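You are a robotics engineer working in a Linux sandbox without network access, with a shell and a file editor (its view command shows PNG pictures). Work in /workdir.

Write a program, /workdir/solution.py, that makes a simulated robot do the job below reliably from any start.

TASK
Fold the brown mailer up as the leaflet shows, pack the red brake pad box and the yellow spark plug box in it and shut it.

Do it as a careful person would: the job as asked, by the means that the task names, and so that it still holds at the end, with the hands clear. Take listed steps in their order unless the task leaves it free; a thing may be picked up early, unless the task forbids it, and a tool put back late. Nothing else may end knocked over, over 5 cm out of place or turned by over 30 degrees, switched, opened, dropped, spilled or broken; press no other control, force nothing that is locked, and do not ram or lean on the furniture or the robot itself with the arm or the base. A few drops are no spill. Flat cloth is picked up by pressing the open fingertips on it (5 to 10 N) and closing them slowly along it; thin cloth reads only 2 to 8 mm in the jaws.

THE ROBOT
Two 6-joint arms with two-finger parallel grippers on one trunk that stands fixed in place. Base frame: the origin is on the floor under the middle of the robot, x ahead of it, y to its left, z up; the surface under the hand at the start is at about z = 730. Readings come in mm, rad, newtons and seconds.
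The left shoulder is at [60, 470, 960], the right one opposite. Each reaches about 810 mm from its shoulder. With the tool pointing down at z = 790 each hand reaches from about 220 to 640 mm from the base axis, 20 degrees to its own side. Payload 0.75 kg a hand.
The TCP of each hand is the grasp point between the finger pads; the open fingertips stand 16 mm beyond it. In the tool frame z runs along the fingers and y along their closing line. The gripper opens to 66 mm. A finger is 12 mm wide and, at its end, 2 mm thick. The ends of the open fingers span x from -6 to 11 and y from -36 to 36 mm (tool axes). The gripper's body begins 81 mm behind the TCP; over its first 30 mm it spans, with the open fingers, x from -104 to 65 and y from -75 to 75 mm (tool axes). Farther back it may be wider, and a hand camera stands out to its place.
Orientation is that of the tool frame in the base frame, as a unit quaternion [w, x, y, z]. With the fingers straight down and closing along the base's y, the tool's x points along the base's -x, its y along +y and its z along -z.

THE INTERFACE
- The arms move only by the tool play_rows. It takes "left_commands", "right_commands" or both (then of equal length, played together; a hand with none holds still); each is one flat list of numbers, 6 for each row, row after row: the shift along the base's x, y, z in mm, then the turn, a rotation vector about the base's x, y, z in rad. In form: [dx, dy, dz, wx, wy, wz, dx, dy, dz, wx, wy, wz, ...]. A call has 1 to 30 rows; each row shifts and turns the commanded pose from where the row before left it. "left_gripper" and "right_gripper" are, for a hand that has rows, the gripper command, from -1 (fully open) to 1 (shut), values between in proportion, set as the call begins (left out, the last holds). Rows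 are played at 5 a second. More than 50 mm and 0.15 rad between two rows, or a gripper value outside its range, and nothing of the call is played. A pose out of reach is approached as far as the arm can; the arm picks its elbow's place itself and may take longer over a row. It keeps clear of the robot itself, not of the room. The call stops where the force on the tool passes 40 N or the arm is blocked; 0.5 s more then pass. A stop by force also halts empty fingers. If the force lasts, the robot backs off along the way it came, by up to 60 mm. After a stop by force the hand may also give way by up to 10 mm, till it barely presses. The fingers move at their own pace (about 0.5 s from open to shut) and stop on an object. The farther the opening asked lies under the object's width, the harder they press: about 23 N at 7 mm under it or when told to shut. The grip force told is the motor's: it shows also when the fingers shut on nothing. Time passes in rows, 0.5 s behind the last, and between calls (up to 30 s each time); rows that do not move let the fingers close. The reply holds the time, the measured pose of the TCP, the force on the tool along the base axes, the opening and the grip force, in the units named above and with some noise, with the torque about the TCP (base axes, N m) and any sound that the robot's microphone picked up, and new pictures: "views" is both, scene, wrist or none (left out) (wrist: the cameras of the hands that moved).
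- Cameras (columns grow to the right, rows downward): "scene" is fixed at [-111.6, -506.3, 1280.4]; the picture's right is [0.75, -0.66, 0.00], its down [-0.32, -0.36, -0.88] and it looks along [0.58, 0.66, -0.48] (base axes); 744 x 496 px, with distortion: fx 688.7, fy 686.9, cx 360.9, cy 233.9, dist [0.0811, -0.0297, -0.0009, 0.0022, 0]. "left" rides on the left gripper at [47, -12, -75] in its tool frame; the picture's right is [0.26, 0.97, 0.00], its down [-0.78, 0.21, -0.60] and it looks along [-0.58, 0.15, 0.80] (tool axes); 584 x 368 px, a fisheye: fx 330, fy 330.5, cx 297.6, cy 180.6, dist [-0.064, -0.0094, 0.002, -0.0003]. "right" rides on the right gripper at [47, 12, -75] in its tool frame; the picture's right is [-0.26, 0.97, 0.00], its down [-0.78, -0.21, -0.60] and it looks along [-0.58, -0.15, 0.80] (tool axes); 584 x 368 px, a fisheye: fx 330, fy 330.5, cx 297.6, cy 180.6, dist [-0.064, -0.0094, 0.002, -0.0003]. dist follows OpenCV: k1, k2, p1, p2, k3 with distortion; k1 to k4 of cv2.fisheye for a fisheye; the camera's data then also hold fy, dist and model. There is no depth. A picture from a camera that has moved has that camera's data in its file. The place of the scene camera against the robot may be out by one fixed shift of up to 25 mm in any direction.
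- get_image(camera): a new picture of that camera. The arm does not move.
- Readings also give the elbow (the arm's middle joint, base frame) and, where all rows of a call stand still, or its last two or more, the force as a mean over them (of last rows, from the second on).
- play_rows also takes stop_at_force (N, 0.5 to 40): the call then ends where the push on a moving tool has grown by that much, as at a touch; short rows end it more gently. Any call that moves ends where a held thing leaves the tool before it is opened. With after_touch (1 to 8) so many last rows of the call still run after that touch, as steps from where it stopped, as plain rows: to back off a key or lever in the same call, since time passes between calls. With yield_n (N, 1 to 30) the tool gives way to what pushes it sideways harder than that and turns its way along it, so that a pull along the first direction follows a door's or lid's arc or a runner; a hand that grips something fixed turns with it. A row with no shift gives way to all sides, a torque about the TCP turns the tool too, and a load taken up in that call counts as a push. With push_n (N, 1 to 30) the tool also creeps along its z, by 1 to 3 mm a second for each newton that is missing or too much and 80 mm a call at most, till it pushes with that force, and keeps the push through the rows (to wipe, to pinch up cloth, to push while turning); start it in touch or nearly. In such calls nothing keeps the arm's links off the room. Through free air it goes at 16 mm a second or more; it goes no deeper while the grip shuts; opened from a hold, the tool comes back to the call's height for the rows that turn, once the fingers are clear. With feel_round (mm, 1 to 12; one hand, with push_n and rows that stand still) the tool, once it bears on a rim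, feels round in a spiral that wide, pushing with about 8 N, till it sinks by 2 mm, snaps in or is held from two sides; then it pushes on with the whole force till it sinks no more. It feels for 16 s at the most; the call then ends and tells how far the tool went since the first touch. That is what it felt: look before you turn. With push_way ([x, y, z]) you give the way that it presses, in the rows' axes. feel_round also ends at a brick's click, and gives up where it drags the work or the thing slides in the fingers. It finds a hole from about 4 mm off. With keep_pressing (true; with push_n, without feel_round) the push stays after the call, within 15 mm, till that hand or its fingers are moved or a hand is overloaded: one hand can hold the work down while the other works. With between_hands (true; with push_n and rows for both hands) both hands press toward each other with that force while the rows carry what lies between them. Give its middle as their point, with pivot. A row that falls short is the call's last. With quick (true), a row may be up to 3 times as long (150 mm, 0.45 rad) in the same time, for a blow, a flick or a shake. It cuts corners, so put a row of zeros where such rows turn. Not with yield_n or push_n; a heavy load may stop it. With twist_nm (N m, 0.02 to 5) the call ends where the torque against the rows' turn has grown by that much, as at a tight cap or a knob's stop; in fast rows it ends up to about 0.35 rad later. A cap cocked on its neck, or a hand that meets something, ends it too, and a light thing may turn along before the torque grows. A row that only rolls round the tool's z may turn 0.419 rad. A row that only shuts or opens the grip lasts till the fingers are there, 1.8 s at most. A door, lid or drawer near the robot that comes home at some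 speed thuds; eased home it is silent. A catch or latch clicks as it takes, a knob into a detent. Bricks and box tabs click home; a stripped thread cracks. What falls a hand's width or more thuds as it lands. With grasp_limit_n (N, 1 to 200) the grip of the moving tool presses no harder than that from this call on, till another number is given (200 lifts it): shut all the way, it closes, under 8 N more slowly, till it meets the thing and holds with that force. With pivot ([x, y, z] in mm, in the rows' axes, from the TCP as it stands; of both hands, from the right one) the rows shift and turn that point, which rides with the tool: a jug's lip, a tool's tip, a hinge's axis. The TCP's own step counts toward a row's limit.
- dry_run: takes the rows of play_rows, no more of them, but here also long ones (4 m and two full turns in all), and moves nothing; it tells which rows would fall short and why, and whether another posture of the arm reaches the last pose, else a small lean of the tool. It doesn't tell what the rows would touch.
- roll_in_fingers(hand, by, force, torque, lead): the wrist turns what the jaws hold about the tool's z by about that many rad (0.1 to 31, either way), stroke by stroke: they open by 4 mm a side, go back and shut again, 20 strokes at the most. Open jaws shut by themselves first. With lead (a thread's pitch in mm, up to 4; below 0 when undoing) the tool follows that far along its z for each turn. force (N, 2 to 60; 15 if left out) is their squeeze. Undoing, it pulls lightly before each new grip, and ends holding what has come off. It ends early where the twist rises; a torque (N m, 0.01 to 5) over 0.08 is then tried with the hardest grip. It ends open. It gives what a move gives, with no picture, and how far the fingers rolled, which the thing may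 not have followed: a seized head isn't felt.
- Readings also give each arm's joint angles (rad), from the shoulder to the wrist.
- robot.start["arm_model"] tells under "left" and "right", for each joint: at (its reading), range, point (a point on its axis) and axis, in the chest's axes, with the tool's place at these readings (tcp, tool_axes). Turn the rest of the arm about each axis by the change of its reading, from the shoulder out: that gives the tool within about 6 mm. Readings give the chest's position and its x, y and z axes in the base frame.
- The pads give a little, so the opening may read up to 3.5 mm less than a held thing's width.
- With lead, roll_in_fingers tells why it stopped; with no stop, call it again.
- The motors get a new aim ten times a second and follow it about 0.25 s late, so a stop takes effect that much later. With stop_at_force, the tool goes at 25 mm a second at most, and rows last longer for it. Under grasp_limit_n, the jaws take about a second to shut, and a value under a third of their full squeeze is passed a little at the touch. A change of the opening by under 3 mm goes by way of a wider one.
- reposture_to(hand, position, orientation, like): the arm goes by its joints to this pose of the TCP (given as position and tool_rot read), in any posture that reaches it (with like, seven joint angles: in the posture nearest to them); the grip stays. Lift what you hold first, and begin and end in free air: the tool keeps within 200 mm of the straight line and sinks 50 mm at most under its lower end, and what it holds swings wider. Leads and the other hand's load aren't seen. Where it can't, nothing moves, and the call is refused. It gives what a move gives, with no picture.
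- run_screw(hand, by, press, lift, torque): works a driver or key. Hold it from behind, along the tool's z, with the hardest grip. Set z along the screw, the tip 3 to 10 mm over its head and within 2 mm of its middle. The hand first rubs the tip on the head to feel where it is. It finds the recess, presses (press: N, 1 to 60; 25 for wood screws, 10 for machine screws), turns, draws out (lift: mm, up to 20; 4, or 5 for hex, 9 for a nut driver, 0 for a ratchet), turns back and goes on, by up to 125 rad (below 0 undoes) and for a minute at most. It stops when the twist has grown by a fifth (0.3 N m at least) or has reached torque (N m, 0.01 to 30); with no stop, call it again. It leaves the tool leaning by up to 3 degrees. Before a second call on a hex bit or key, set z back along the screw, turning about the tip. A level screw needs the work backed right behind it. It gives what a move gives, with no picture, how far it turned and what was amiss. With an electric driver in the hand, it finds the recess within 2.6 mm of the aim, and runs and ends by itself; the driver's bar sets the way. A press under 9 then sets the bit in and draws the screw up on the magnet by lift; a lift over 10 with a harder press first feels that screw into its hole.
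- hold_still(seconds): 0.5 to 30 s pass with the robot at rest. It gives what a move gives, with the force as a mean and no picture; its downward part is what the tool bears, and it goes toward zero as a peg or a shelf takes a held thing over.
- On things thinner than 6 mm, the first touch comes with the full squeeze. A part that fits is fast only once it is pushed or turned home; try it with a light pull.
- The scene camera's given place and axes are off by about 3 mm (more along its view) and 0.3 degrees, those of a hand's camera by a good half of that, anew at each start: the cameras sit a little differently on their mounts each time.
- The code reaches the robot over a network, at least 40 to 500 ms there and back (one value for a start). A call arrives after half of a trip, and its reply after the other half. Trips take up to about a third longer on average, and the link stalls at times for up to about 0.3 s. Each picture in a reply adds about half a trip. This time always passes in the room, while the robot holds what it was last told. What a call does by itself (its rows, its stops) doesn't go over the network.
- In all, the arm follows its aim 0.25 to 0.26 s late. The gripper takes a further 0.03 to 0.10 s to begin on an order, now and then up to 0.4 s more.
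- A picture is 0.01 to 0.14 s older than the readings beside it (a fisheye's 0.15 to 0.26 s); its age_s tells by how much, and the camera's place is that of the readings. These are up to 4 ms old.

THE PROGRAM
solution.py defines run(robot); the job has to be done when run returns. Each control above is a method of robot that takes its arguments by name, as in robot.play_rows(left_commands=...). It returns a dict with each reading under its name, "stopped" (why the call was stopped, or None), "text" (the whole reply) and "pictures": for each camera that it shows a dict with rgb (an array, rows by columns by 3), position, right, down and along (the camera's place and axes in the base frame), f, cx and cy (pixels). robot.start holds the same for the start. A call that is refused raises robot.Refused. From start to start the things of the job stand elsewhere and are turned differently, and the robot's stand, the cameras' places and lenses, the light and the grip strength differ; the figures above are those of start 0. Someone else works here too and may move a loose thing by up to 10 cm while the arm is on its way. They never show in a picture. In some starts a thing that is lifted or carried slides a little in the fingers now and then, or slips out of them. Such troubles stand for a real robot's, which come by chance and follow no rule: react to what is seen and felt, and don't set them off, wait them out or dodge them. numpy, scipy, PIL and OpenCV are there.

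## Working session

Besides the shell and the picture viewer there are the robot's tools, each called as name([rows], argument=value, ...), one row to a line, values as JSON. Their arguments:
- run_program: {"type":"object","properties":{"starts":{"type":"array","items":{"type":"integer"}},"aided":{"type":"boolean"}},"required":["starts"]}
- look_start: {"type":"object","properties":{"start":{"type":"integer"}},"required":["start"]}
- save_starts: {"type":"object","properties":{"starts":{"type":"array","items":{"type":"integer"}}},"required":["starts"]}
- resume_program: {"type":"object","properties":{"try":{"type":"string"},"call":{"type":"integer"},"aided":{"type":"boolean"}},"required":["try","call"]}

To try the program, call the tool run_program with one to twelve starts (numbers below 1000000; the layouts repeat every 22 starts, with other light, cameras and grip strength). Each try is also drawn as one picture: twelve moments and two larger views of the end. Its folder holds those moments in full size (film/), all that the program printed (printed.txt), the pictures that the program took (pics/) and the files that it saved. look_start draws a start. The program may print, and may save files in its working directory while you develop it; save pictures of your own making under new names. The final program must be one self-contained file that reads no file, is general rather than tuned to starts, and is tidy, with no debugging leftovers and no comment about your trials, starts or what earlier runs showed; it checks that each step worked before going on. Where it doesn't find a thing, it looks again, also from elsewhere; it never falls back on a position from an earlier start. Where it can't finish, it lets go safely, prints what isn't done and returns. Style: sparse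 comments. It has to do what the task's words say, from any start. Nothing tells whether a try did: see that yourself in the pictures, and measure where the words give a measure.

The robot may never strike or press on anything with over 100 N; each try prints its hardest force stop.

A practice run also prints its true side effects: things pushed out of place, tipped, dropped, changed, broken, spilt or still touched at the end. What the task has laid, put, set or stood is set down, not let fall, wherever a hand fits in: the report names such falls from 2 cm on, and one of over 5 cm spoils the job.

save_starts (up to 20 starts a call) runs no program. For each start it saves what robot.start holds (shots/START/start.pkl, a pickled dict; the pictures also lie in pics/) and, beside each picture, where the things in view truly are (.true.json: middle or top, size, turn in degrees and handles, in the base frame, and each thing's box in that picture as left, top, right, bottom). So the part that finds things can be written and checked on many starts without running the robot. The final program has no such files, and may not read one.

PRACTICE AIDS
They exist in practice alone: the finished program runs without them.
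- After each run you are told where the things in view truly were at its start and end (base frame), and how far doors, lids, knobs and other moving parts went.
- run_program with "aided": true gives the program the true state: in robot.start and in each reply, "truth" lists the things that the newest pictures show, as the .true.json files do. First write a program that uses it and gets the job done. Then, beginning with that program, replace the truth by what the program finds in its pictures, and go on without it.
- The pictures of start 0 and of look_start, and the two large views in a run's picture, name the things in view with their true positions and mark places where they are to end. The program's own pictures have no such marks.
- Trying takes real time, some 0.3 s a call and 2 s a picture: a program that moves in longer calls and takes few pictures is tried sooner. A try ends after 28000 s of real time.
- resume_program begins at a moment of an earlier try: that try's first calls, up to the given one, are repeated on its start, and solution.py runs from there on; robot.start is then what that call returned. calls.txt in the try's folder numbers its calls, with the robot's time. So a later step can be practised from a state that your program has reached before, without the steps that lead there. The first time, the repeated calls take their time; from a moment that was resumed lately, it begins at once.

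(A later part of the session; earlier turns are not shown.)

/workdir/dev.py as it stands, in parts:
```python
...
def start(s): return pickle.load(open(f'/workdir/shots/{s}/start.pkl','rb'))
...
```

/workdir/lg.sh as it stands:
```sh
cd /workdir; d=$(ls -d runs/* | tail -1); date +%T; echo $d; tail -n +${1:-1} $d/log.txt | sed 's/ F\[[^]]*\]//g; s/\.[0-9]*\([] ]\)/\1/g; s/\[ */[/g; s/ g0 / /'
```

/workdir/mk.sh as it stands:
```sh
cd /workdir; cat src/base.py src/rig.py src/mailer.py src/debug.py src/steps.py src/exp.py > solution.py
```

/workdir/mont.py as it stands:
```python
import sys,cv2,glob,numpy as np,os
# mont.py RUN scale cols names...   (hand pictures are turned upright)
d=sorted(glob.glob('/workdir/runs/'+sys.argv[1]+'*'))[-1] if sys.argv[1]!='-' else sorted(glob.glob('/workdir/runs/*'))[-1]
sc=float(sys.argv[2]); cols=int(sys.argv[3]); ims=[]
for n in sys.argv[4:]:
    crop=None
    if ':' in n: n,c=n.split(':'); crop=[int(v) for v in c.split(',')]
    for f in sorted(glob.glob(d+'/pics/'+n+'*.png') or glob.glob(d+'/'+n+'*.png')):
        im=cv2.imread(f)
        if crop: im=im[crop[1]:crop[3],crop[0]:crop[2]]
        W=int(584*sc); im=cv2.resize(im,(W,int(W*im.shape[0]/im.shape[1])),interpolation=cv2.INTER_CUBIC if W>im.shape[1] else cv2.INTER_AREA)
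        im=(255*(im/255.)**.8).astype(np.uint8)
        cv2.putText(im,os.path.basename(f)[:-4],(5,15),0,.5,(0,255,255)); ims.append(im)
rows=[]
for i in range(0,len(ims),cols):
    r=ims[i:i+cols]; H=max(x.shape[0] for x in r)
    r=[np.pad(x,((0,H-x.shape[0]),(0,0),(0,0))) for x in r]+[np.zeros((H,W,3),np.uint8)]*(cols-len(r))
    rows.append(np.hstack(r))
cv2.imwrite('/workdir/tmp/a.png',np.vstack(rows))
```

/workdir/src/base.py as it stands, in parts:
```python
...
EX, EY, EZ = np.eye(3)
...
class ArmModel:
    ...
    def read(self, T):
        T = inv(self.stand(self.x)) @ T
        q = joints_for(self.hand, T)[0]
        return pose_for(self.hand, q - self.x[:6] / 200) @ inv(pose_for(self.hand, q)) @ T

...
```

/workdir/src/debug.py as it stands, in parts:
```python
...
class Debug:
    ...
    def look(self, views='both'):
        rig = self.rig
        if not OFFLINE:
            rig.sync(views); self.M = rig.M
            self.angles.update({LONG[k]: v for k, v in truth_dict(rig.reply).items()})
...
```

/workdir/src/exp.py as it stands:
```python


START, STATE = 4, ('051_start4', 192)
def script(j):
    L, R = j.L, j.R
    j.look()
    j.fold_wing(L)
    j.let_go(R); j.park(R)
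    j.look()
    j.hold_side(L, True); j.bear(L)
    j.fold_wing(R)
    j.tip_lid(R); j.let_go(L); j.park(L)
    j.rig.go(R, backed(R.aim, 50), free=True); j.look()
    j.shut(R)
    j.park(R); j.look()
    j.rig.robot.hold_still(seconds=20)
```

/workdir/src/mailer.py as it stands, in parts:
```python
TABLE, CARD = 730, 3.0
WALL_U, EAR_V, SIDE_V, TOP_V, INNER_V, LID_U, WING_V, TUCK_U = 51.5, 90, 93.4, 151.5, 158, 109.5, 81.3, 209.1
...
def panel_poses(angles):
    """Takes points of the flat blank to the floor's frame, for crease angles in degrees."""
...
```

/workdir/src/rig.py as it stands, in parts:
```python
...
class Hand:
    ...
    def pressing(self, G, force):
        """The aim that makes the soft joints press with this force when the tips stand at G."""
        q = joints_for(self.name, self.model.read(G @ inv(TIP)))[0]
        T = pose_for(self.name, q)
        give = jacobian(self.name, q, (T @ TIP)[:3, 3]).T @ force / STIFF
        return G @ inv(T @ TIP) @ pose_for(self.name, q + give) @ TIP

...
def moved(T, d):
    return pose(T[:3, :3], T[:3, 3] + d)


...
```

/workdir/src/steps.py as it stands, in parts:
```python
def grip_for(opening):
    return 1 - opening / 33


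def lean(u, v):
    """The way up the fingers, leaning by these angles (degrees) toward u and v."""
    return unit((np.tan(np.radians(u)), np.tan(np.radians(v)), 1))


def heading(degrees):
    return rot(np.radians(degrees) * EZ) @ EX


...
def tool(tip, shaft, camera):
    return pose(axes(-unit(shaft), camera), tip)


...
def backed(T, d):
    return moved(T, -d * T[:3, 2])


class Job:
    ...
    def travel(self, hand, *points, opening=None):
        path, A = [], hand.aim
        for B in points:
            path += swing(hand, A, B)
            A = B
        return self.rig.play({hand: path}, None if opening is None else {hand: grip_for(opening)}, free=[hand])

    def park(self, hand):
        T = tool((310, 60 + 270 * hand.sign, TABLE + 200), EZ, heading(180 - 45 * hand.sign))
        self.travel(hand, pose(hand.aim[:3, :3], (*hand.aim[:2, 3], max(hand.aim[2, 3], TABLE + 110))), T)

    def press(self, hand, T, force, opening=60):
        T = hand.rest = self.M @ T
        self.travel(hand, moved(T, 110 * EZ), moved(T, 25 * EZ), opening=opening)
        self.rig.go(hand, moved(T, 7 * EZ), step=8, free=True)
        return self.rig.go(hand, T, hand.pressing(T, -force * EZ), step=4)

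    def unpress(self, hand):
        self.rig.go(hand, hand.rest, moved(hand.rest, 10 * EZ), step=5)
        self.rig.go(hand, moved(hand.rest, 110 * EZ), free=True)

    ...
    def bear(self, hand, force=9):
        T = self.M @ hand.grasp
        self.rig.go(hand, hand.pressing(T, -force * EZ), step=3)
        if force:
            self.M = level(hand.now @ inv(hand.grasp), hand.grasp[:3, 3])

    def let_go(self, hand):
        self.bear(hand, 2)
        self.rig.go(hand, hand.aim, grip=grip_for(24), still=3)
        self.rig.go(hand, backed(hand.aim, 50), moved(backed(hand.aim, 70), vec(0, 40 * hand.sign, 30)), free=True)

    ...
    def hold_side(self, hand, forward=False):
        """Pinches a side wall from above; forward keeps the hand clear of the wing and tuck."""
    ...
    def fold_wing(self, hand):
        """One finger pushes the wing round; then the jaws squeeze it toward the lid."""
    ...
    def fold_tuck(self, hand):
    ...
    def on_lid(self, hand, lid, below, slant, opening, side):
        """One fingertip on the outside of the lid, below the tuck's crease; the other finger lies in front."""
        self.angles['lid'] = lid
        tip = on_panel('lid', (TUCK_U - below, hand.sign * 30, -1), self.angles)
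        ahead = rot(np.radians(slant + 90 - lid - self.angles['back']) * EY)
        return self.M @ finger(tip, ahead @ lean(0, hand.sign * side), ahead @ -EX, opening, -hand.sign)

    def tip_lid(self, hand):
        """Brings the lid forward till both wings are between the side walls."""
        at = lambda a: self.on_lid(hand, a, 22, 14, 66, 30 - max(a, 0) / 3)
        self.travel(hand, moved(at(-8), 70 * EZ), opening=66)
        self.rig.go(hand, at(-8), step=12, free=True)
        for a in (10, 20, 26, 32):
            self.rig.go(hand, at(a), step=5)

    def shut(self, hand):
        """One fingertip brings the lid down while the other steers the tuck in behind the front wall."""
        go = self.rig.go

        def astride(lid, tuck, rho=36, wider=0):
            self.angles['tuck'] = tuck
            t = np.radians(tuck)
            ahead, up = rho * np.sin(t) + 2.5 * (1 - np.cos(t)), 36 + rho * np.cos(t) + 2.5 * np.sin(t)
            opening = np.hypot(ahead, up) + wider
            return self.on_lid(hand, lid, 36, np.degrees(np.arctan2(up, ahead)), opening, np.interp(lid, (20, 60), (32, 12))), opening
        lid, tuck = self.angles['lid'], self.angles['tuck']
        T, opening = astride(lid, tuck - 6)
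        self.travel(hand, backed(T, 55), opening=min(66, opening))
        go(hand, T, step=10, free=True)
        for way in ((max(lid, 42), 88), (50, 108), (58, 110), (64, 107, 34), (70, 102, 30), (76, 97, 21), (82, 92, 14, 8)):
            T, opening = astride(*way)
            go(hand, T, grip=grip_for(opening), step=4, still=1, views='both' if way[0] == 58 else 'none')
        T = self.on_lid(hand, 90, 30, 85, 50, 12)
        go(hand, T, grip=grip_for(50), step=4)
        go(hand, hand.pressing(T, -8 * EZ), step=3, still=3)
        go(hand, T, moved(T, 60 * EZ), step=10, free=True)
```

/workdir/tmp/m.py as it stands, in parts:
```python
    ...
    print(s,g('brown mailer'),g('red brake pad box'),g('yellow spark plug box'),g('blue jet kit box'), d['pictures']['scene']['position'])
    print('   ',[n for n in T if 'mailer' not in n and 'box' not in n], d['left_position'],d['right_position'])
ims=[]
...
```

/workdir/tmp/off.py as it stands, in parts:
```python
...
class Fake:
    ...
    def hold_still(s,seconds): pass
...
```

```bash
cd /workdir
python3 - <<'E'
s=open('src/steps.py').read()
a=s.index("    def tip_lid(self"); b=s.index("    def shut(self")
s=s[:a]+'''    def crease_lid(self, hand, holder):
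        """Leads the lid forward by its tuck; once the wings are in, the push is downward and needs no holder."""
        s, go = hand.sign, self.rig.go
        grasp = tool((TUCK_U + 30, s * 66, CARD / 2), heading(s * 95), EX)

        def at(lid, force=0, off=0):
            self.angles['lid'] = lid
            P = panel_poses(self.angles)
            return self.at(hand, P['tuck'] @ moved(grasp, -off * EZ), force * P['lid'][:3, 2])
        T = at(self.angles['lid'], off=3)
        self.travel(hand, backed(T, 70), opening=24)
        go(hand, T, step=10, free=True)
        go(hand, T, grip=1, still=5)
        self.angles['back'] = 90
        for a in (10, 20, 27):
            go(hand, at(a, 1), step=4)
        self.let_go(holder)
        for a in (36, 45, 54, 60):
            go(hand, at(a, 0.7), step=4)
        self.rig.robot.hold_still(seconds=10)
        go(hand, at(50), at(38), step=5)
        go(hand, at(38, off=3), grip=grip_for(18), still=3)
        go(hand, backed(hand.aim, 70), free=True)

'''+s[b:]
open('src/steps.py','w').write(s)
open('src/exp.py','w').write('''

START, STATE = 4, ('050_start4', 177)
def script(j):
    L, R = j.L, j.R
    j.park(R); j.look()
    j.hold_side(L, True); j.bear(L)
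    j.fold_tuck(R)
    j.fold_wing(R)
    j.let_go(L); j.park(L)
    j.look()
    j.hold_side(R, True); j.bear(R)
    j.fold_wing(L)
    j.look()
    j.crease_lid(L, R); j.park(R); j.look()
    j.shut(L)
    j.park(L); j.look()
    j.rig.robot.hold_still(seconds=20)
''')
E
sh mk.sh; python3 tmp/off.py 4 r v q | grep "crease\|shut\|\] \[\|\[[lrh]"
```

```text
crease_lid:741<script l [ 14.  39. 111.  97.  88. -43.]
crease_lid:742<script l [ 24.  41. 108. 105.  82. -41.]
crease_lid:743<script l [ 24.  41. 108. 105.  82. -41.]
crease_lid:746<script l [ 26.  39. 114. 106.  82. -60.]
crease_lid:746<script l [ 27.  39. 117. 107.  82. -73.]
crease_lid:746<script l [ 28.  39. 119. 108.  81. -82.]
let_go:569<crease_lid r [ 70.  37.  97. -50.  45. 109.]
let_go:570<crease_lid r [ 73.  20. 108. -45.  52. 105.]
crease_lid:749<script l [ 29.  40. 121. 109.  81. -94.]
crease_lid:749<script l [  29.   42.  122.  110.   81. -106.]
crease_lid:749<script l [  30.   44.  123.  112.   81. -118.]
crease_lid:749<script l [  31.   46.  123.  113.   82. -126.]
crease_lid:751<script l [ 29.  41. 121. 110.  81. -97.]
crease_lid:752<script l [ 29.  40. 121. 110.  81. -96.]
crease_lid:753<script l [ 17.  38. 126.  99.  85. -98.]
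shut:767<script l [ 41.  29.  82.  30.  70. -59.]
shut:768<script l [ 44.  33.  84.  32.  63. -60.]
shut:771<script l [ 48.  28.  93.  23.  49. -57.]
shut:771<script l [ 56.  25. 102.  -1.  31. -38.]
shut:771<script l [ 61.  26. 105. -26.  29. -13.]
shut:771<script l [ 63.  26. 106. -34.  28.  -5.]
shut:771<script l [ 63.  27. 106. -34.  28.  -4.]
shut:771<script l [ 61.  28. 104. -20.  29. -18.]
shut:771<script l [ 60.  28. 103. -12.  31. -25.]
shut:773<script l [ 57.  31.  98.   5.  39. -40.]
shut:774<script l [ 57.  31.  99.   4.  39. -40.]
shut:775<script l [ 57.  24.  95.   4.  48. -39.]
bear:563<let_go [r rail/tuck -6]
let_go:569<crease_lid [r rail/tuck -2]
```

```bash
cd /workdir && sed -i 's/for a in (10, 20, 27):/for a in (10, 20):/; s/for a in (36, 45, 54, 60):/for a in (28, 36, 45, 54, 60):/' src/steps.py && sh mk.sh; python3 tmp/off.py 4 r v
```

```text
time 161
```

resume_program(try="050_start4", call=177, aided=true)

```text
start 4: the program ran to its end; ended at 724 s after 89 calls; force stops 0; side effects: none; picture: runs/053_start4/film.png
truly, at the start (base frame, mm): brown mailer middle [306.0, 24.0, 731.0], turned -98.0 degrees; red brake pad box middle [545.0, -137.0, 741.0], turned 14.0 degrees; brown mailer inside top [310.0, 24.0, 733.0], turned -98.0 degrees; yellow spark plug box middle [524.0, -251.0, 741.0], turned 76.0 degrees; round orange lens middle [405.0, -300.0, 754.0], turned -90.0 degrees; round orange lens middle [305.0, -300.0, 754.0], turned -90.0 degrees; chrome reflector bowl middle [370.0, -385.0, 741.0], turned -90.0 degrees; blue jet kit box middle [324.0, -230.0, 739.0], turned -90.0 degrees; large white bulb middle [280.0, -417.0, 757.0], turned -90.0 degrees; brown mailer left outer wall middle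 [324.0, 146.0, 731.0], turned to -0.0 degrees (shut 90.0, open 0.0); brown mailer left back ear middle [400.0, 124.0, 731.0], turned to 0.0 degrees (shut 90.0, open 0.0); brown mailer back wall middle [386.0, 13.0, 731.0], turned to -0.0 degrees (shut 90.0, open 0.0); black lamp housing middle [485.0, -435.0, 744.0], turned -90.0 degrees; brown mailer left wall top middle [328.0, 178.0, 731.0], turned to -0.0 degrees (shut 90.0, open 0.0); red reflector button middle [360.0, -457.0, 737.0], turned -90.0 degrees; brown mailer left front ear middle [244.0, 147.0, 731.0], turned to -0.0 degrees (shut 90.0, open 0.0)
truly, at the end (base frame, mm): red brake pad box middle [353.0, -7.0, 744.0], turned -93.0 degrees; round orange lens middle [305.0, -300.0, 754.0], turned -90.0 degrees; blue jet kit box middle [324.0, -230.0, 739.0], turned -90.0 degrees; brown mailer right wall top middle [355.0, -60.0, 790.0], turned to 81.8 degrees (shut 90.0, open 0.0); round orange lens middle [405.0, -300.0, 754.0], turned -90.0 degrees; brown mailer right front ear middle [322.0, -59.0, 762.0], turned to 89.4 degrees (shut 90.0, open 0.0); brown mailer right lid wing middle [354.0, -51.0, 772.0], turned to 92.0 degrees (shut 90.0, open 0.0); brown mailer right outer wall middle [355.0, -63.0, 761.0], turned to 89.6 degrees (shut 90.0, open 0.0); brown mailer left wall top middle [361.0, 120.0, 790.0], turned to 89.1 degrees (shut 90.0, open 0.0); brown mailer left front ear middle [329.0, 121.0, 762.0], turned to 89.4 degrees (shut 90.0, open 0.0); brown mailer left outer wall middle [361.0, 124.0, 761.0], turned to 89.5 degrees (shut 90.0, open 0.0); chrome reflector bowl middle [370.0, -385.0, 741.0], turned -90.0 degrees; large white bulb middle [280.0, -417.0, 757.0], turned -90.0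 degrees; brown mailer left inner wall middle [361.0, 117.0, 761.0], turned to 90.2 degrees (shut 90.0, open 0.0); brown mailer lid middle [358.0, 30.0, 793.0], turned to 84.1 degrees (shut 90.0, open 0.0); brown mailer tuck flap middle [308.0, 32.0, 772.0], turned to 93.4 degrees (shut 90.0, open 0.0)
truly, parts that move: brown mailer left outer wall turns from 90 (shut) to 0 (open) degrees: -0 at the start, -0 to 89.9 on the way, 89.5 at the end; brown mailer left back ear turns from 90 (shut) to 0 (open) degrees: 0 at the start, 0 to 89.5 on the way, 89.4 at the end; brown mailer back wall turns from 90 (shut) to 0 (open) degrees: -0 at the start, -0 to 91.3 on the way, 91.3 at the end; brown mailer left wall top turns from 90 (shut) to 0 (open) degrees: -0 at the start, -0 to 92.5 on the way, 89.1 at the end; brown mailer left front ear turns from 90 (shut) to 0 (open) degrees: -0 at the start, -0 to 89.5 on the way, 89.4 at the end; brown mailer front wall turns from 90 (shut) to 0 (open) degrees: 83.9 at the start, 83.1 to 84.1 on the way, 83.1 at the end; brown mailer lid turns from 90 (shut) to 0 (open) degrees: -1.2 at the start, -3.1 to 91.3 on the way, 84.1 at the end; brown mailer left inner wall turns from 90 (shut) to 0 (open) degrees: 87.9 at the start, 87.9 to 90.2 on the way, 90.2 at the end
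```

```bash
cd /workdir && sh lg.sh | cut -c1-150 | grep -v "fold_wing\|hold_side\|park"
```

```text
22:07:44
runs/053_start4
179 look l [-69 300 195] d[-1 3 -4] o0 g25  
183 bear l [-17 90 45] d[9 -5 13] o8 g33  
184 fold_tuck r [69 -132 202 ] d[-1 1 1] o44  
185 fold_tuck r [67 -65 189] d[-1 0 1] o44  
186 fold_tuck r [68 -64 189] d[1 0 1] o2 g33  tuck=-0
187 fold_tuck r [34 -65 152] d[0 1 1] o2 g33  M370,33,732 0 t0 lid=1 tuck=107
188 fold_tuck r [37 -65 142] d[-1 1 1] o2 g33  lid=2 rw=-7 tuck=127
189 hold_still l [-17 90 45] d[8 -5 13] o8 g33 | r [37 -65 142] d[0 2 1] o2 g33  M370,33,731 1 t0
190 fold_tuck r [33 -65 168] d[0 2 1] o2 g32  rw=-1 tuck=75
191 fold_tuck r [34 -65 169] d[1 2 1] o22  M370,33,732 0 t0
192 fold_tuck r [20 -146 170] d[2 -1 -2] o22  
206 hold_still l [-17 90 45] d[7 -4 13] o8 g33 | r [50 -54 104] d[3 -1 -1] o18  M369,33,732 0 t1 lid=-2
208 bear l [-17 90 47] d[-1 -3 4] o8 g34  M367,31,733 -1 t1
209 let_go l [-18 89 47] d[-1 -3 4] o24  M367,31,731 -1 t0 lt=91
210 let_go l [-60 131 129] d[-2 -1 -1] o24  
212 look l [-60 298 198] d[-1 1 -1] o24  
216 bear r [-20 -90 45] d[12 8 17] o8 g33  M368,33,733 -1 t1
230 hold_still l [44 54 103] d[4 1 -1] o18 | r [-20 -90 44] d[11 8 16] o8 g33  M368,31,733 -3 t1
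232 look l [28 159 143] d[-1 0 1] o44  
233 crease_lid l [31 134 172 ] d[0 -1 3] o24  
234 crease_lid l [24 66 171 ] d[-1 1 1] o24  lw=95
235 crease_lid l [28 65 170] d[2 0 0] o2 g33  lid=-3 lw=92 tuck=76
236 crease_lid l [6 67 160] d[9 4 2] o2 g33  M368,31,731 -3 t0 lid=9
237 crease_lid l [-10 67 152] d[9 3 4] o2 g32  lid=17 tuck=77
238 bear r [-20 -90 46] d[0 -1 4] o8 g33  M366,28,732 -3 t0
239 let_go r [-17 -86 48] d[1 3 7] o25  M364,28,732 -3 t0 B=91
240 let_go r [-56 -128 125] d[0 1 -4] o25  
241 crease_lid l [-21 66 143] d[7 1 4] o2 g33  M364,27,731 -3 t0 lid=24 tuck=79
242 crease_lid l [-35 67 130] d[3 0 3] o2 g33  M364,26,731 -3 t0 lid=35 tuck=76
243 crease_lid l [-45 67 116] d[3 -1 3] o2 g33  M365,25,731 -3 t0 lid=44
244 crease_lid l [-54 67 98] d[2 -2 1] o2 g34  M366,24,732 -3 t0 lid=54 tuck=73
245 crease_lid l [-58 67 87] d[1 -1 1] o2 g33  M365,24,732 -3 t1 lid=60
246 hold_still l [-58 67 87 ] d[0 -1 0] o2 g33 | r [-56 -127 127] d[0 -1 -2] o25  M365,24,732 -4 t1 tuck=72
247 crease_lid l [-41 67 125] d[-2 -2 -1] o2 g33  M366,24,732 -4 t0 lid=39
248 crease_lid l [-39 69 127] d[0 0 -2] o18  M366,24,731 -4 t0 lid=36
249 crease_lid l [-33 140 130] d[2 1 -1] o18  
251 look l [-36 138 132 ] d[-1 0 1] o18  
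252 shut l [0 51 168] d[-1 -2 -2] o63  
253 shut l [-15 30 126] d[0 0 4] o63  
254 shut l [-20 27 106] d[-1 -3 -3] o56 g1  M366,24,731 -3 t0 lid=45 tuck=90
255 shut l [-28 25 93] d[-1 -3 -1] o46 g1  M371,24,731 -6 t0 lid=55 tuck=97
256 shut l [-30 25 83] d[1 -3 -1] o44 g1  M372,24,731 -6 t0 lid=62 tuck=101
257 shut l [-32 25 77] d[1 -3 0] o44 g2  lid=67 tuck=99
258 shut l [-32 26 74] d[4 -3 3] o45 g1  lid=69
259 shut l [-34 26 68] d[3 -2 1] o43  M371,25,731 -6 t0 lid=77 tuck=97
260 shut l [-31 26 67] d[9 -2 6] o49  M369,25,731 -5 t0
261 shut l [-31 26 63] d[11 -1 6] o49  M364,26,731 -4 t0 lid=85 tuck=93
262 shut l [-32 26 61] d[12 -8 14] o49  M363,27,736 -4 t5 li=90 lid=91 lt=90 tuck=88
263 shut l [-32 27 112] d[2 1 -5] o50  M358,30,731 -2 t0 lid=84 tuck=93
265 look l [-58 298 197] d[-1 1 -2] o50  
266 hold_still   
```

```bash
cd /workdir
python3 mont.py 053 1.0 2 c256_scene:200,150,500,400 c256_left c265_scene:200,150,500,400 c251_scene:200,150,500,400
```

```text
(no output)
```

View /workdir/tmp/a.png

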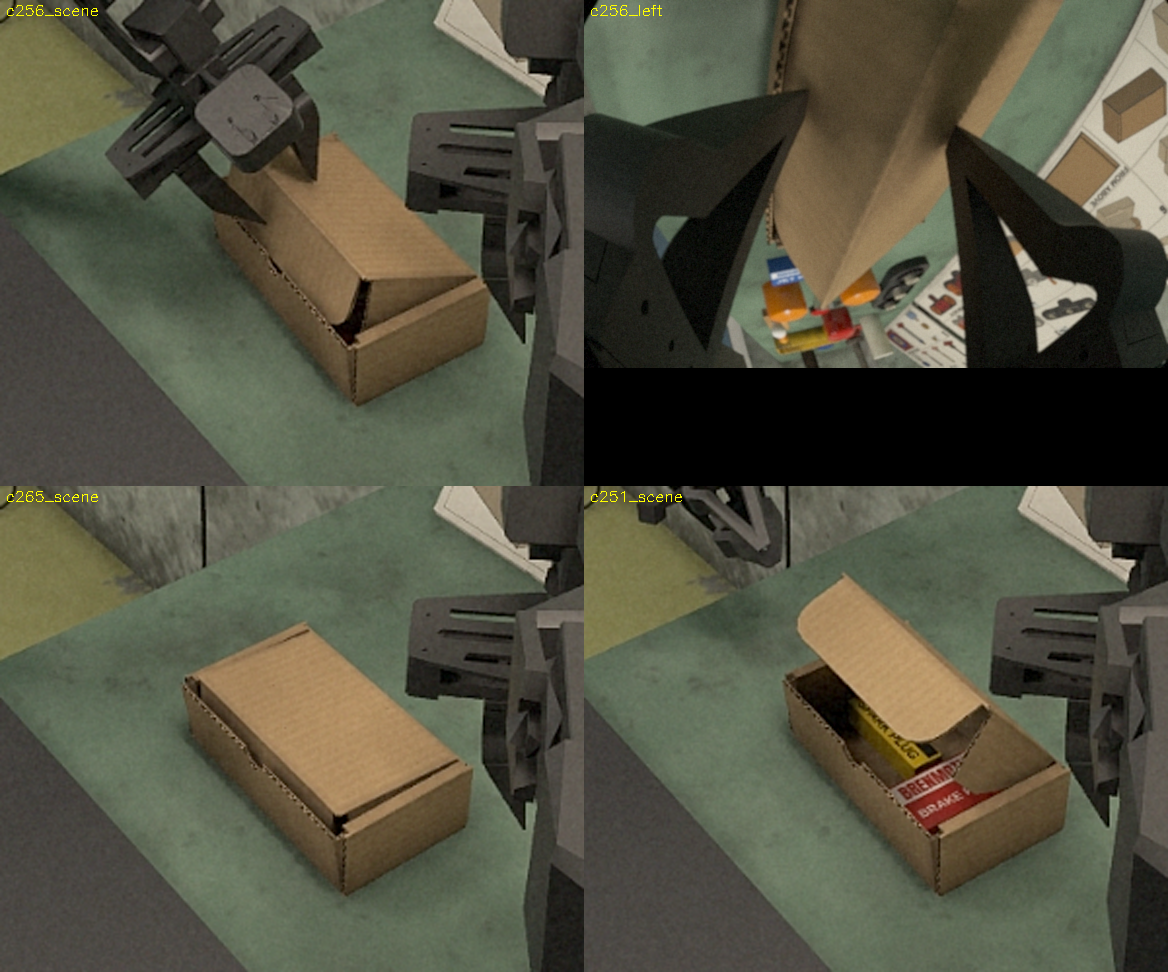

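```bash
cd /workdir && python3 - <<'E'
s=open('src/steps.py').read()
a=s.index("        for way in ((max(lid, 42), 88)")
s=s[:a]+'''        for way in ((max(lid, 42), 88), (50, 110), (57, 112), (63, 109, 33), (68, 104, 28)):
            T, opening = astride(*way)
            go(hand, T, grip=grip_for(opening), step=4, still=1)
        go(hand, *[self.on_lid(hand, lid, 36, slant, 50, 12) for lid, slant in ((71, 60), (76, 80), (84, 98), (90, 108))], grip=grip_for(50), step=4)
        T = hand.aim
        go(hand, hand.pressing(T, -7 * EZ), step=3, still=3)
        self.rig.robot.hold_still(seconds=15)
        go(hand, T, moved(T, 14 * EZ), step=2)
        go(hand, moved(T, 60 * EZ), step=10, free=True)
'''
open('src/steps.py','w').write(s)
open('src/exp.py','w').write('''

START, STATE = 4, ('053_start4', 251)
def script(j):
    L, R = j.L, j.R
    j.look()
    j.shut(L)
    j.look()
    j.rig.robot.hold_still(seconds=30)
    j.look()
    T = j.M @ tool((-66, 0, 48), lean(-30, 15), EY)
    j.travel(L, backed(T, 60), opening=0)
    j.press(R, tool((0, -20, 62), lean(0, -35), -EY), 9, 50)
    j.rig.go(L, T, step=8, free=True)
    j.rig.go(L, j.at(L, tool((-55, 0, 48), lean(-30, 15), EY), 3 * EX), step=3)
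    j.rig.robot.hold_still(seconds=15)
    j.rig.go(L, T, backed(T, 60), step=8, free=True)
    j.unpress(R)
    j.look()
''')
E
sh mk.sh; python3 tmp/off.py 4 r v
```

```text
script:791<<module> [l base rail 0] [hands rail/d405 19]
script:792<<module> [l base rail 1] [hands rail/d405 4] [hands d405/rail 8]
script:794<<module> [hands rail/d405 7] [hands d405/rail 11] [l base rail 0]
time 46
```

resume_program(try="053_start4", call=251, aided=true)

```text
start 4: the program ran to its end; ended at 789 s after 27 calls; force stops 0; side effects: none; picture: runs/054_start4/film.png
truly, at the start (base frame, mm): brown mailer middle [306.0, 24.0, 731.0], turned -98.0 degrees; red brake pad box middle [545.0, -137.0, 741.0], turned 14.0 degrees; brown mailer inside top [310.0, 24.0, 733.0], turned -98.0 degrees; yellow spark plug box middle [524.0, -251.0, 741.0], turned 76.0 degrees; round orange lens middle [405.0, -300.0, 754.0], turned -90.0 degrees; round orange lens middle [305.0, -300.0, 754.0], turned -90.0 degrees; chrome reflector bowl middle [370.0, -385.0, 741.0], turned -90.0 degrees; blue jet kit box middle [324.0, -230.0, 739.0], turned -90.0 degrees; large white bulb middle [280.0, -417.0, 757.0], turned -90.0 degrees; brown mailer left outer wall middle [324.0, 146.0, 731.0], turned to -0.0 degrees (shut 90.0, open 0.0); brown mailer left back ear middle [400.0, 124.0, 731.0], turned to 0.0 degrees (shut 90.0, open 0.0); brown mailer back wall middle [386.0, 13.0, 731.0], turned to -0.0 degrees (shut 90.0, open 0.0); black lamp housing middle [485.0, -435.0, 744.0], turned -90.0 degrees; brown mailer left wall top middle [328.0, 178.0, 731.0], turned to -0.0 degrees (shut 90.0, open 0.0); red reflector button middle [360.0, -457.0, 737.0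], turned -90.0 degrees; brown mailer left front ear middle [244.0, 147.0, 731.0], turned to -0.0 degrees (shut 90.0, open 0.0)
truly, at the end (base frame, mm): brown mailer middle [372.0, 25.0, 731.0], turned -95.0 degrees; brown mailer inside top [376.0, 25.0, 733.0], turned -95.0 degrees; brown mailer front wall middle [320.0, 30.0, 760.0], turned to 89.3 degrees (shut 90.0, open 0.0); brown mailer tuck flap middle [323.0, 29.0, 759.0], turned to 88.1 degrees (shut 90.0, open 0.0); brown mailer lid middle [372.0, 25.0, 787.0], turned to 91.5 degrees (shut 90.0, open 0.0); brown mailer left front ear middle [350.0, 117.0, 759.0], turned to 89.4 degrees (shut 90.0, open 0.0); brown mailer right wall top middle [364.0, -65.0, 790.0], turned to 81.7 degrees (shut 90.0, open 0.0); brown mailer left wall top middle [380.0, 115.0, 790.0], turned to 90.3 degrees (shut 90.0, open 0.0); brown mailer left lid wing middle [380.0, 106.0, 766.0], turned to 92.1 degrees (shut 90.0, open 0.0); brown mailer left inner wall middle [379.0, 111.0, 761.0], turned to 89.0 degrees (shut 90.0, open 0.0); brown mailer right lid wing middle [365.0, -56.0, 766.0], turned to 91.9 degrees (shut 90.0, open 0.0); brown mailer left outer wall middle [380.0, 118.0, 761.0], turned to 89.5 degrees (shut 90.0, open 0.0); brown mailer right inner wall middle [364.0, -61.0, 762.0], turned to 97.5 degrees (shut 90.0, open 0.0); brown mailer back wall middle [422.0, 20.0, 761.0], turned to 91.2 degrees (shut 90.0, open 0.0); brown mailer right outer wall middle [363.0, -68.0, 761.0], turned to 89.6 degrees (shut 90.0, open 0.0); blue jet kit box middle [324.0, -230.0, 739.0], turned -90.0 degrees
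truly, parts that move: brown mailer left outer wall turns from 90 (shut) to 0 (open) degrees: -0 at the start, -0 to 89.9 on the way, 89.5 at the end; brown mailer left back ear turns from 90 (shut) to 0 (open) degrees: 0 at the start, 0 to 89.5 on the way, 89.4 at the end; brown mailer back wall turns from 90 (shut) to 0 (open) degrees: -0 at the start, -0 to 91.3 on the way, 91.2 at the end; brown mailer left wall top turns from 90 (shut) to 0 (open) degrees: -0 at the start, -0 to 92.5 on the way, 90.3 at the end; brown mailer left front ear turns from 90 (shut) to 0 (open) degrees: -0 at the start, -0 to 89.5 on the way, 89.4 at the end; brown mailer front wall turns from 90 (shut) to 0 (open) degrees: 83.9 at the start, 83.7 to 89.3 on the way, 89.3 at the end; brown mailer lid turns from 90 (shut) to 0 (open) degrees: -1.2 at the start, -3.1 to 91.5 on the way, 91.5 at the end; brown mailer left inner wall turns from 90 (shut) to 0 (open) degrees: 87.9 at the start, 87.9 to 89.4 on the way, 89 at the end
```

```bash
cd /workdir && sh lg.sh | cut -c1-170
```

```text
22:18:49
runs/054_start4
252 look l [-36 138 131] d[-1 -1 0] o18  M366,24,731 -4 t0 B=91 F=84 lbe=89 lfe=89 li=89 lid=36 lo=90 lt=90 lw=92 rw=92 tuck=72
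253 shut l [-0 51 167] d[-2 -1 -2] o63  rt=82
254 shut l [-13 28 125] d[3 -1 3] o63  
255 shut l [-22 29 107] d[-3 -1 -1] o55  lid=45 tuck=85
256 shut l [-28 27 93] d[-3 -2 -1] o45  M371,24,731 -5 t0 lid=56 tuck=97
257 shut l [-31 27 86] d[-2 -1 1] o45 g1  M371,24,731 -6 t0 lid=60 tuck=99
258 shut l [-32 28 80] d[-1 0 1] o43 g2  M371,24,731 -5 t0 lid=65
259 shut l [-31 28 78] d[2 0 3] o44 g1  M370,25,731 -5 t0 lid=66
260 shut l [-37 28 72] d[4 0 4] o50 g1  M369,25,731 -5 t0 lid=87 tuck=91
261 shut l [-38 30 66] d[2 -6 10] o50  M369,26,731 -5 t0 lid=91 tuck=88
262 hold_still l [-38 30 66] d[2 -6 9] o50  
263 shut l [-40 29 77] d[0 2 -4] o50  
264 shut l [-41 29 123] d[-1 2 -5] o50  
265 look l [-41 26 128] d[0 -1 0] o50  
266 hold_still l [-39 24 136] d[2 -3 8] o50  
267 look l [-39 24 136] d[2 -3 8] o50  
268 script l [-96 12 100] d[-1 -1 1] o0 g23  rfe=89 ri=97
269 press r [1 -19 90] d[1 1 3] o51  ro=90
270 press r [-1 -19 68] d[-2 1 0] o51  
271 press r [-1 -20 62] d[4 10 18] o51 g1  
272 script l [-65 -1 50] d[1 -1 2] o0 g24  
273 script l [-56 0 49 ] d[-14 -9 -1] o0 g23  M370,26,731 -5 t0 F=89
274 hold_still l [-56 -0 48] d[-13 -10 -1] o0 g24 | r [-1 -21 62] d[6 9 18] o51 g1  M372,25,731 -5 t0
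275 script l [-97 14 96] d[1 1 -3] o0 g24  
276 unpress r [-2 -18 68] d[1 1 -3] o51  
277 unpress r [-2 -20 166] d[0 -1 -6] o51  
278 look l [-99 14 98] d[-2 1 0] o0 g24  
```

```bash
cd /workdir
cat tmp/flat.py tmp/cal2.py src/exp_cal.py; python3 - <<'E'
import cv2,numpy as np
ims=[cv2.resize(cv2.imread(f'/workdir/shots/{s}/pics/000_scene.png'),(300,200),interpolation=cv2.INTER_AREA) for s in range(22)]
for s,i in enumerate(ims): cv2.putText(i,str(s),(3,15),0,.6,(0,255,255),2)
ims+=[np.zeros_like(ims[0])]*3
cv2.imwrite('/workdir/tmp/a.png',np.vstack([np.hstack(ims[i:i+5]) for i in range(0,25,5)]))
E
```

```text
import sys,pickle; sys.path.insert(0,'/workdir')
exec(open('/workdir/src/base.py').read())
from dev import projc,camRt,truth
from scipy.optimize import least_squares
from scipy.ndimage import map_coordinates
np.set_printoptions(precision=2,suppress=True,linewidth=200)
half=[(-109.5,10),(-109.5,90),(-107.5,90.5),(-107,111),(-92,137),(-58,137),(-54,133),(-54,96),None,(-52,96),(-52,151.5),(-49,151.6),(-48.5,158),(-46,214.5),(-9,214.5),None,(9,214.5),(46,214.5),(48.5,158),(49,151.6),(52,151.5),(52,96),None,(54,96),(54,133),(58,137),(92,137),(107,111),(107.5,90.5),None,(112,88),(116,99),(124,110),(138,122),(155,131.5),(185.5,131.5),(203,82.5),(209,82.5),(209.1,77.5),(244,77.5),(253,75),(259.5,68.5),(262,59.5),(262,0)]
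def samples(step=5):
    P=[];N=[];I=[]
    for s in(1,-1):
        for i,(a,b) in enumerate(zip(half,half[1:])):
            if a is None or b is None: continue
            a=vec(*a);b=vec(*b);L=np.linalg.norm(b-a)
            if L<8: continue
            n=max(1,int(L/step)); d=(b-a)/L
            for k in range(n):
                p=a+d*(2+(L-4)*(k+.5)/n)
                P.append([p[0],p[1]*s,2.8]);N.append([-d[1],d[0]*s,0]);I.append(i)
    return np.array(P),np.array(N),np.array(I)
P,N,I=samples()
def feat(rgb):
    f=cv2.GaussianBlur(rgb.astype(np.float32),(0,0),.7)
    return f
def fit(c,C,ranges=(30,15,8,4,4),dbg=None):
    f=feat(c['rgb']); br=f[...,0]-f[...,1]; lum=f.sum(2)/3
    ratio=br/(lum+20)
    for R_ in ranges:
        Ci=inv(C); Q=apply(Ci,P); p=projc(c,Q); t=projc(c,apply(Ci,P+np.cross(EZ,N)))-p
        n=np.stack([t[:,1],-t[:,0]],1); n/=np.linalg.norm(n,axis=1)[:,None]
        n*=np.sign(((projc(c,apply(Ci,P+N))-p)*n).sum(1))[:,None]
        s=np.arange(-R_-5,R_+5.1,.5)
        X=p[:,None]+s[None,:,None]*n[:,None]
        g=lambda im:map_coordinates(im,[X[...,1],X[...,0]],order=1,cval=np.nan)
        b=g(br); r=g(ratio); l=g(lum)
        d=(b[:,8:-12]-b[:,12:-8]); ok=(r[:,2:-18]>.12)&(r[:,20:]<-.05)&(l[:,20:]>35)
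        d=np.where(ok&np.isfinite(d),d,0); k=d.argmax(1).clip(1,d.shape[1]-2); ar=np.arange(len(k))
        a0,a1,a2=d[ar,k-1],d[ar,k],d[ar,k+1]
        good=(a1>8)&(a0>0)&(a2>0)&(Q[:,2]>20)
        off=s[10:-10][k]+.5*.5*(a0-a2)/np.minimum(a0-2*a1+a2,-1e-6)
        e=p+off[:,None]*n
        if good.sum()<20: return None
        def res(x):
            return ((projc(c,apply(inv(C@pose(rot(x[3:]/200),x[:3])),P[good]))-e[good])*n[good]).sum(1)
        o=least_squares(res,np.zeros(6),loss='cauchy',f_scale=max(.5,R_/6))
        C=C@pose(rot(o.x[3:]/200),o.x[:3])
    mm=np.abs(((projc(c,apply(inv(C),P+N))-projc(c,apply(inv(C),P)))*n).sum(1))
    if dbg is not None:
        im=cv2.resize(c['rgb'][:,:,::-1],None,fx=2,fy=2)
        for q,gd in zip(projc(c,apply(inv(C),P)),good): cv2.circle(im,tuple((q*2+.5).astype(int)),1,(0,255,0) if gd else (0,0,255),-1)
        dbg.append(im)
    return C,good,o.fun,-o.fun/mm[good]
def mailerT(s):
    m=truth(s)['brown mailer']; return pose(rot(EZ*np.radians(m['yaw']+90)),(*m['centre'][:2],730))
if __name__=='__main__':
    import collections
    E=collections.defaultdict(list); out=[]; dbg=[]
    for s in(0,4):
        L=pickle.load(open(f'runs/005_start{s}/log.pkl','rb')); M=mailerT(s)
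        for r in L[1:]:
            for h,c in r['pictures'].items():
                C0=inv(M)@pose(*camRt(c)); o=fit(c,C0,dbg=dbg)
                if o is None: continue
                C,good,res,mm=o
                T=read_pose(r,h); Tt=M@C@inv(M@C0)@T
                out.append((s,h,T,Tt,good.sum(),np.median(abs(res)),r[h+'_joint angles'],r[h+'_contact_force'],r[h+'_wrist_torque']))
                if np.median(abs(res))<.6:
                    for i,x in zip(I[good],mm): E[i].append(x)
                if s==0: print(s,h,good.sum(),'%.2f'%np.median(abs(res)),Tt[:3,3]-T[:3,3],np.degrees(rotvec(Tt[:3,:3]@T[:3,:3].T)),np.degrees(rotvec(T[:3,:3].T@Tt[:3,:3])))
    for i in sorted(E): print(half[i],half[i+1],len(E[i]),'%.2f'%np.median(E[i]))
    pickle.dump(out,open('tmp/cal.pkl','wb'))
    cv2.imwrite('tmp/a.png',np.vstack([np.hstack(dbg[i:i+2]) for i in(0,30)])[::1,::1])
import sys,pickle; sys.path.insert(0,'/workdir')
exec(open('/workdir/tmp/flat.py').read().split("if __name__")[0])
D=pickle.load(open('tmp/cal.pkl','rb'))
for s in(0,4):
  L=pickle.load(open(f'runs/005_start{s}/log.pkl','rb')); X={}
  for h in HANDS:
    mount=inv(read_pose(L[0],h))@pose(*camRt(L[0]['pictures'][h]))
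    d=[x for x in D if x[0]==s and x[1]==h and x[5]<.5]
    A=ArmModel(h)
    def res(x): return np.r_[np.ravel([untwist(inv(o[3])@A.camera(o[2],o[2]@mount,x)@inv(mount)) for o in d])/.5,x/A.PRIOR]
    o=least_squares(res,A.x,loss='soft_l1'); print(s,h,o.x,o.fun[:-18].reshape(-1,6).std(0)*.5); X[h]=o.x
    A.x=o.x; print(untwist(inv(A.read(A.true(d[0][2])))@d[0][2]), mount[:3,3])
  pickle.dump(X,open(f'tmp/cal_{s}.pkl','wb'))
def run(robot):
    rig = Rig(robot)
    m = [t for t in robot.start['truth'] if t['name'] == 'brown mailer'][0]
    c = vec(*m['centre'])
    rng = np.random.default_rng(1)
    print(os.getcwd())
    park = {h: pose(axes(-EZ, -EX), (330, 300 * SIGN[h], 1000)) for h in HANDS}
    rig.play({h: rig.line(h, park[h]) for h in HANDS})
    try:
        print(robot.dry_run(left_commands=[300,-300,-100,0,0,0]))
    except Exception as e: print(e)
    for h in HANDS:
        s = SIGN[h]; n = 0
        while n < 26:
            az = -s * rng.uniform(-0.3, 2.0)
            d = vec(np.cos(az), np.sin(az), 0)
            tilt = rng.uniform(-0.6, 0.6)
            z = -EZ * np.cos(tilt) + d * np.sin(tilt)
            R = axes(z, -d)
            R = rot(d * rng.uniform(-.4, .4)) @ R
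            hgt = rng.uniform(790, 920)
            look = R @ vec(-0.4, 0.15 * s, 0.9)
            p = c + vec(30, 0, 0) + look / look[2] * (hgt + 60 - 731) - R @ vec(47, 0, -75) + np.r_[rng.uniform(-40, 40, 2), 0]
            T = pose(R, p)
            if not (220 < p[0] < 470 and abs(p[1]) < 300 and p[1] * s > -60 and p[2] > 790): continue
            path = rig.line(h, T)
            if any(joints_for(h, P)[1] < 15 or abs(joints_for(h, P)[0][5]) > 2.8 or not 0.35 < joints_for(h, P)[0][4] < 2.05 for P in path): continue
            r = rig.play({h: path}, views='wrist'); n += 1
            G = read_pose(r, h)
            print(h, p, G[:3, 3] - p, np.degrees(rotvec(G[:3, :3] @ R.T)), r[h + '_contact_force'], r['stopped'])
        rig.go(h, park[h])
    rig.save()
```

View /workdir/tmp/a.png

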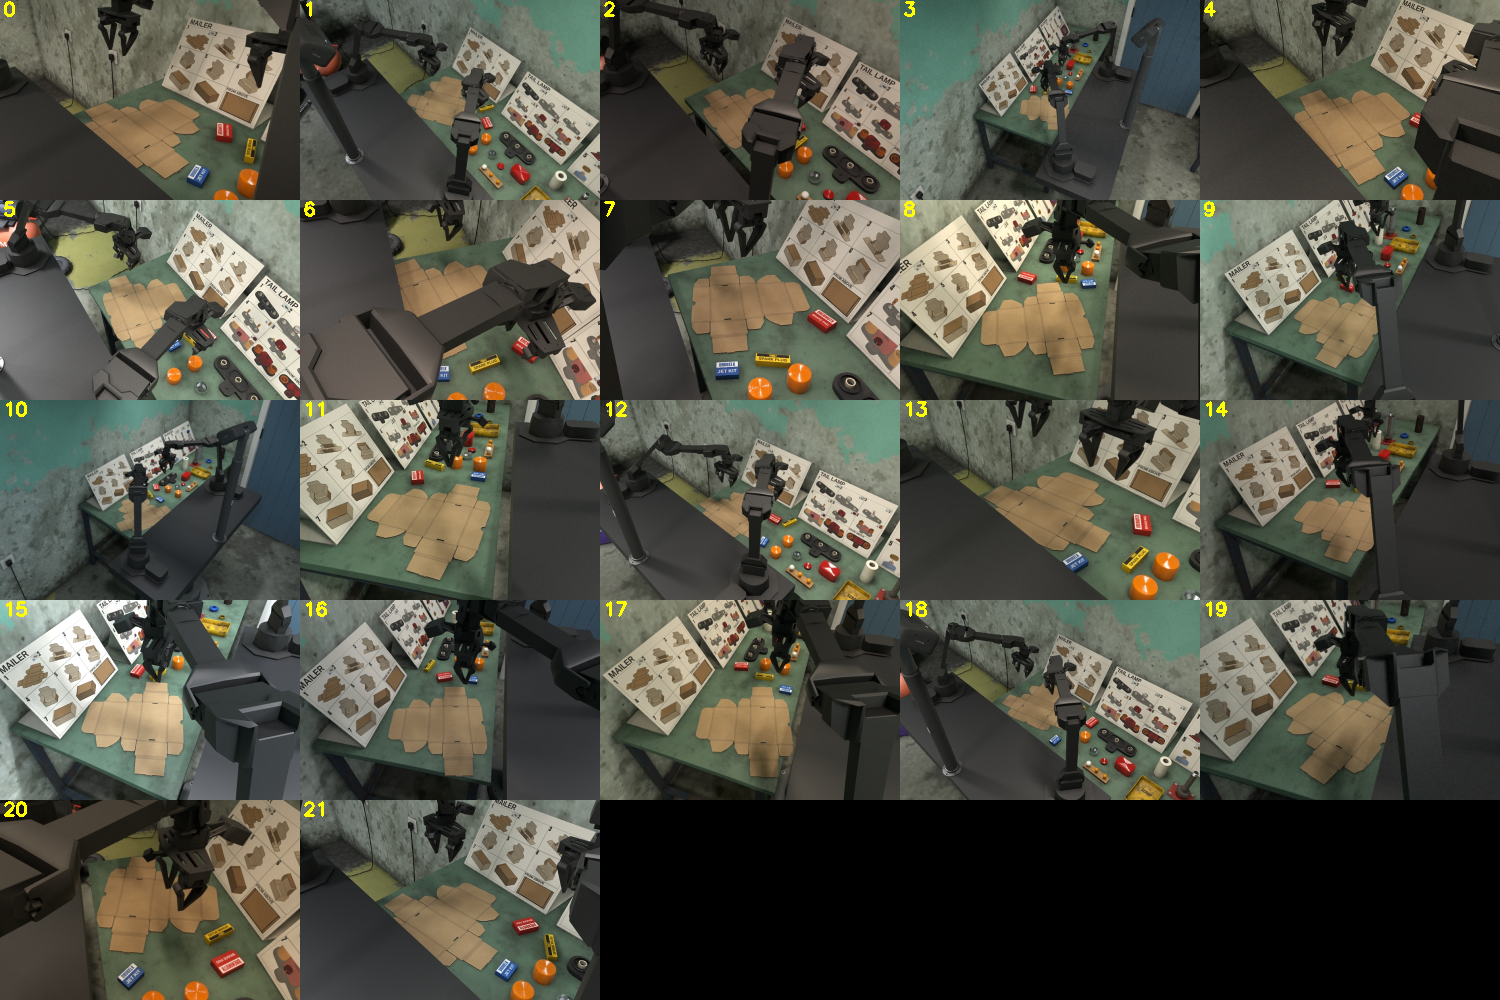

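```bash
cd /workdir && python3 - <<'E'
import cv2,numpy as np
from dev import *
np.set_printoptions(precision=0,suppress=True,linewidth=200)
ims=[]
for s in range(22):
    r=start(s); print(s,np.array(r['left_position']),np.array(r['right_position']),np.round(r['left_tool_rot'],1)*10,np.round(r['right_tool_rot'],1)*10,np.array(r['chest position']),r['pictures']['left']['rgb'].shape,round(r['pictures']['left']['f'])) if s%3==0 else 0
    if s<15:
      for h in ('left','right'):
        i=cv2.resize(cv2.imread(f'/workdir/shots/{s}/pics/000_{h}.png'),(260,164),interpolation=cv2.INTER_AREA); cv2.putText(i,str(s)+h[0],(3,15),0,.5,(0,255,255),1); ims.append(i)
cv2.imwrite('/workdir/tmp/a.png',np.vstack([np.hstack(ims[i:i+6]) for i in range(0,30,6)]))
print({k:v for k,v in r['pictures']['left'].items() if k!='rgb'})
E
```

```text
0 [ 334.  114. 1007.] [ 449. -288. 1001.] [-0.  0. 10.  0.] [-0. -0. 10. -0.] [ -0.   0. 960.] (368, 584, 3) 330
3 [ 347.   61. 1013.] [ 363. -282.  982.] [-0.  0. 10.  0.] [-0. -0. 10. -0.] [ -0.  -0. 960.] (368, 584, 3) 330
6 [345.  72. 967.] [ 396. -316.  965.] [-0.  0. 10.  0.] [-0. -0. 10. -0.] [  0.  -0. 960.] (368, 584, 3) 330
9 [ 344.   77. 1002.] [ 351. -226. 1060.] [-0.  0. 10.  0.] [-0. -0. 10. -0.] [ -0.  -0. 960.] (368, 584, 3) 330
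12 [351.   5. 966.] [ 350. -296. 1045.] [-0.  0. 10.  0.] [-0. -0. 10. -0.] [  0.  -0. 960.] (368, 584, 3) 330
15 [ 335.  109. 1044.] [ 433. -239.  967.] [-0.  0. 10.  0.] [-0. -0. 10. -0.] [  0.  -0. 960.] (368, 584, 3) 330
18 [386. 157. 957.] [ 312. -165. 1049.] [-0.  0. 10.  0.] [-0. -0. 10. -0.] [  0.   0. 960.] (368, 584, 3) 330
21 [402. 107. 955.] [ 428. -306. 1023.] [-0.  0. 10.  0.] [-0. -0. 10. -0.] [ -0.   0. 960.] (368, 584, 3) 330
{'position': array([ 356.,   93., 1031.]), 'right': array([-0.,  1.,  0.]), 'down': array([1., 0., 1.]), 'along': array([ 1.,  0., -1.]), 'f': 330.0, 'cx': 297.6, 'cy': 180.6, 'fy': 330.5, 'dist': array([-0., -0.,  0., -0.]), 'model': 'fisheye', 'age_s': 0.189}
```

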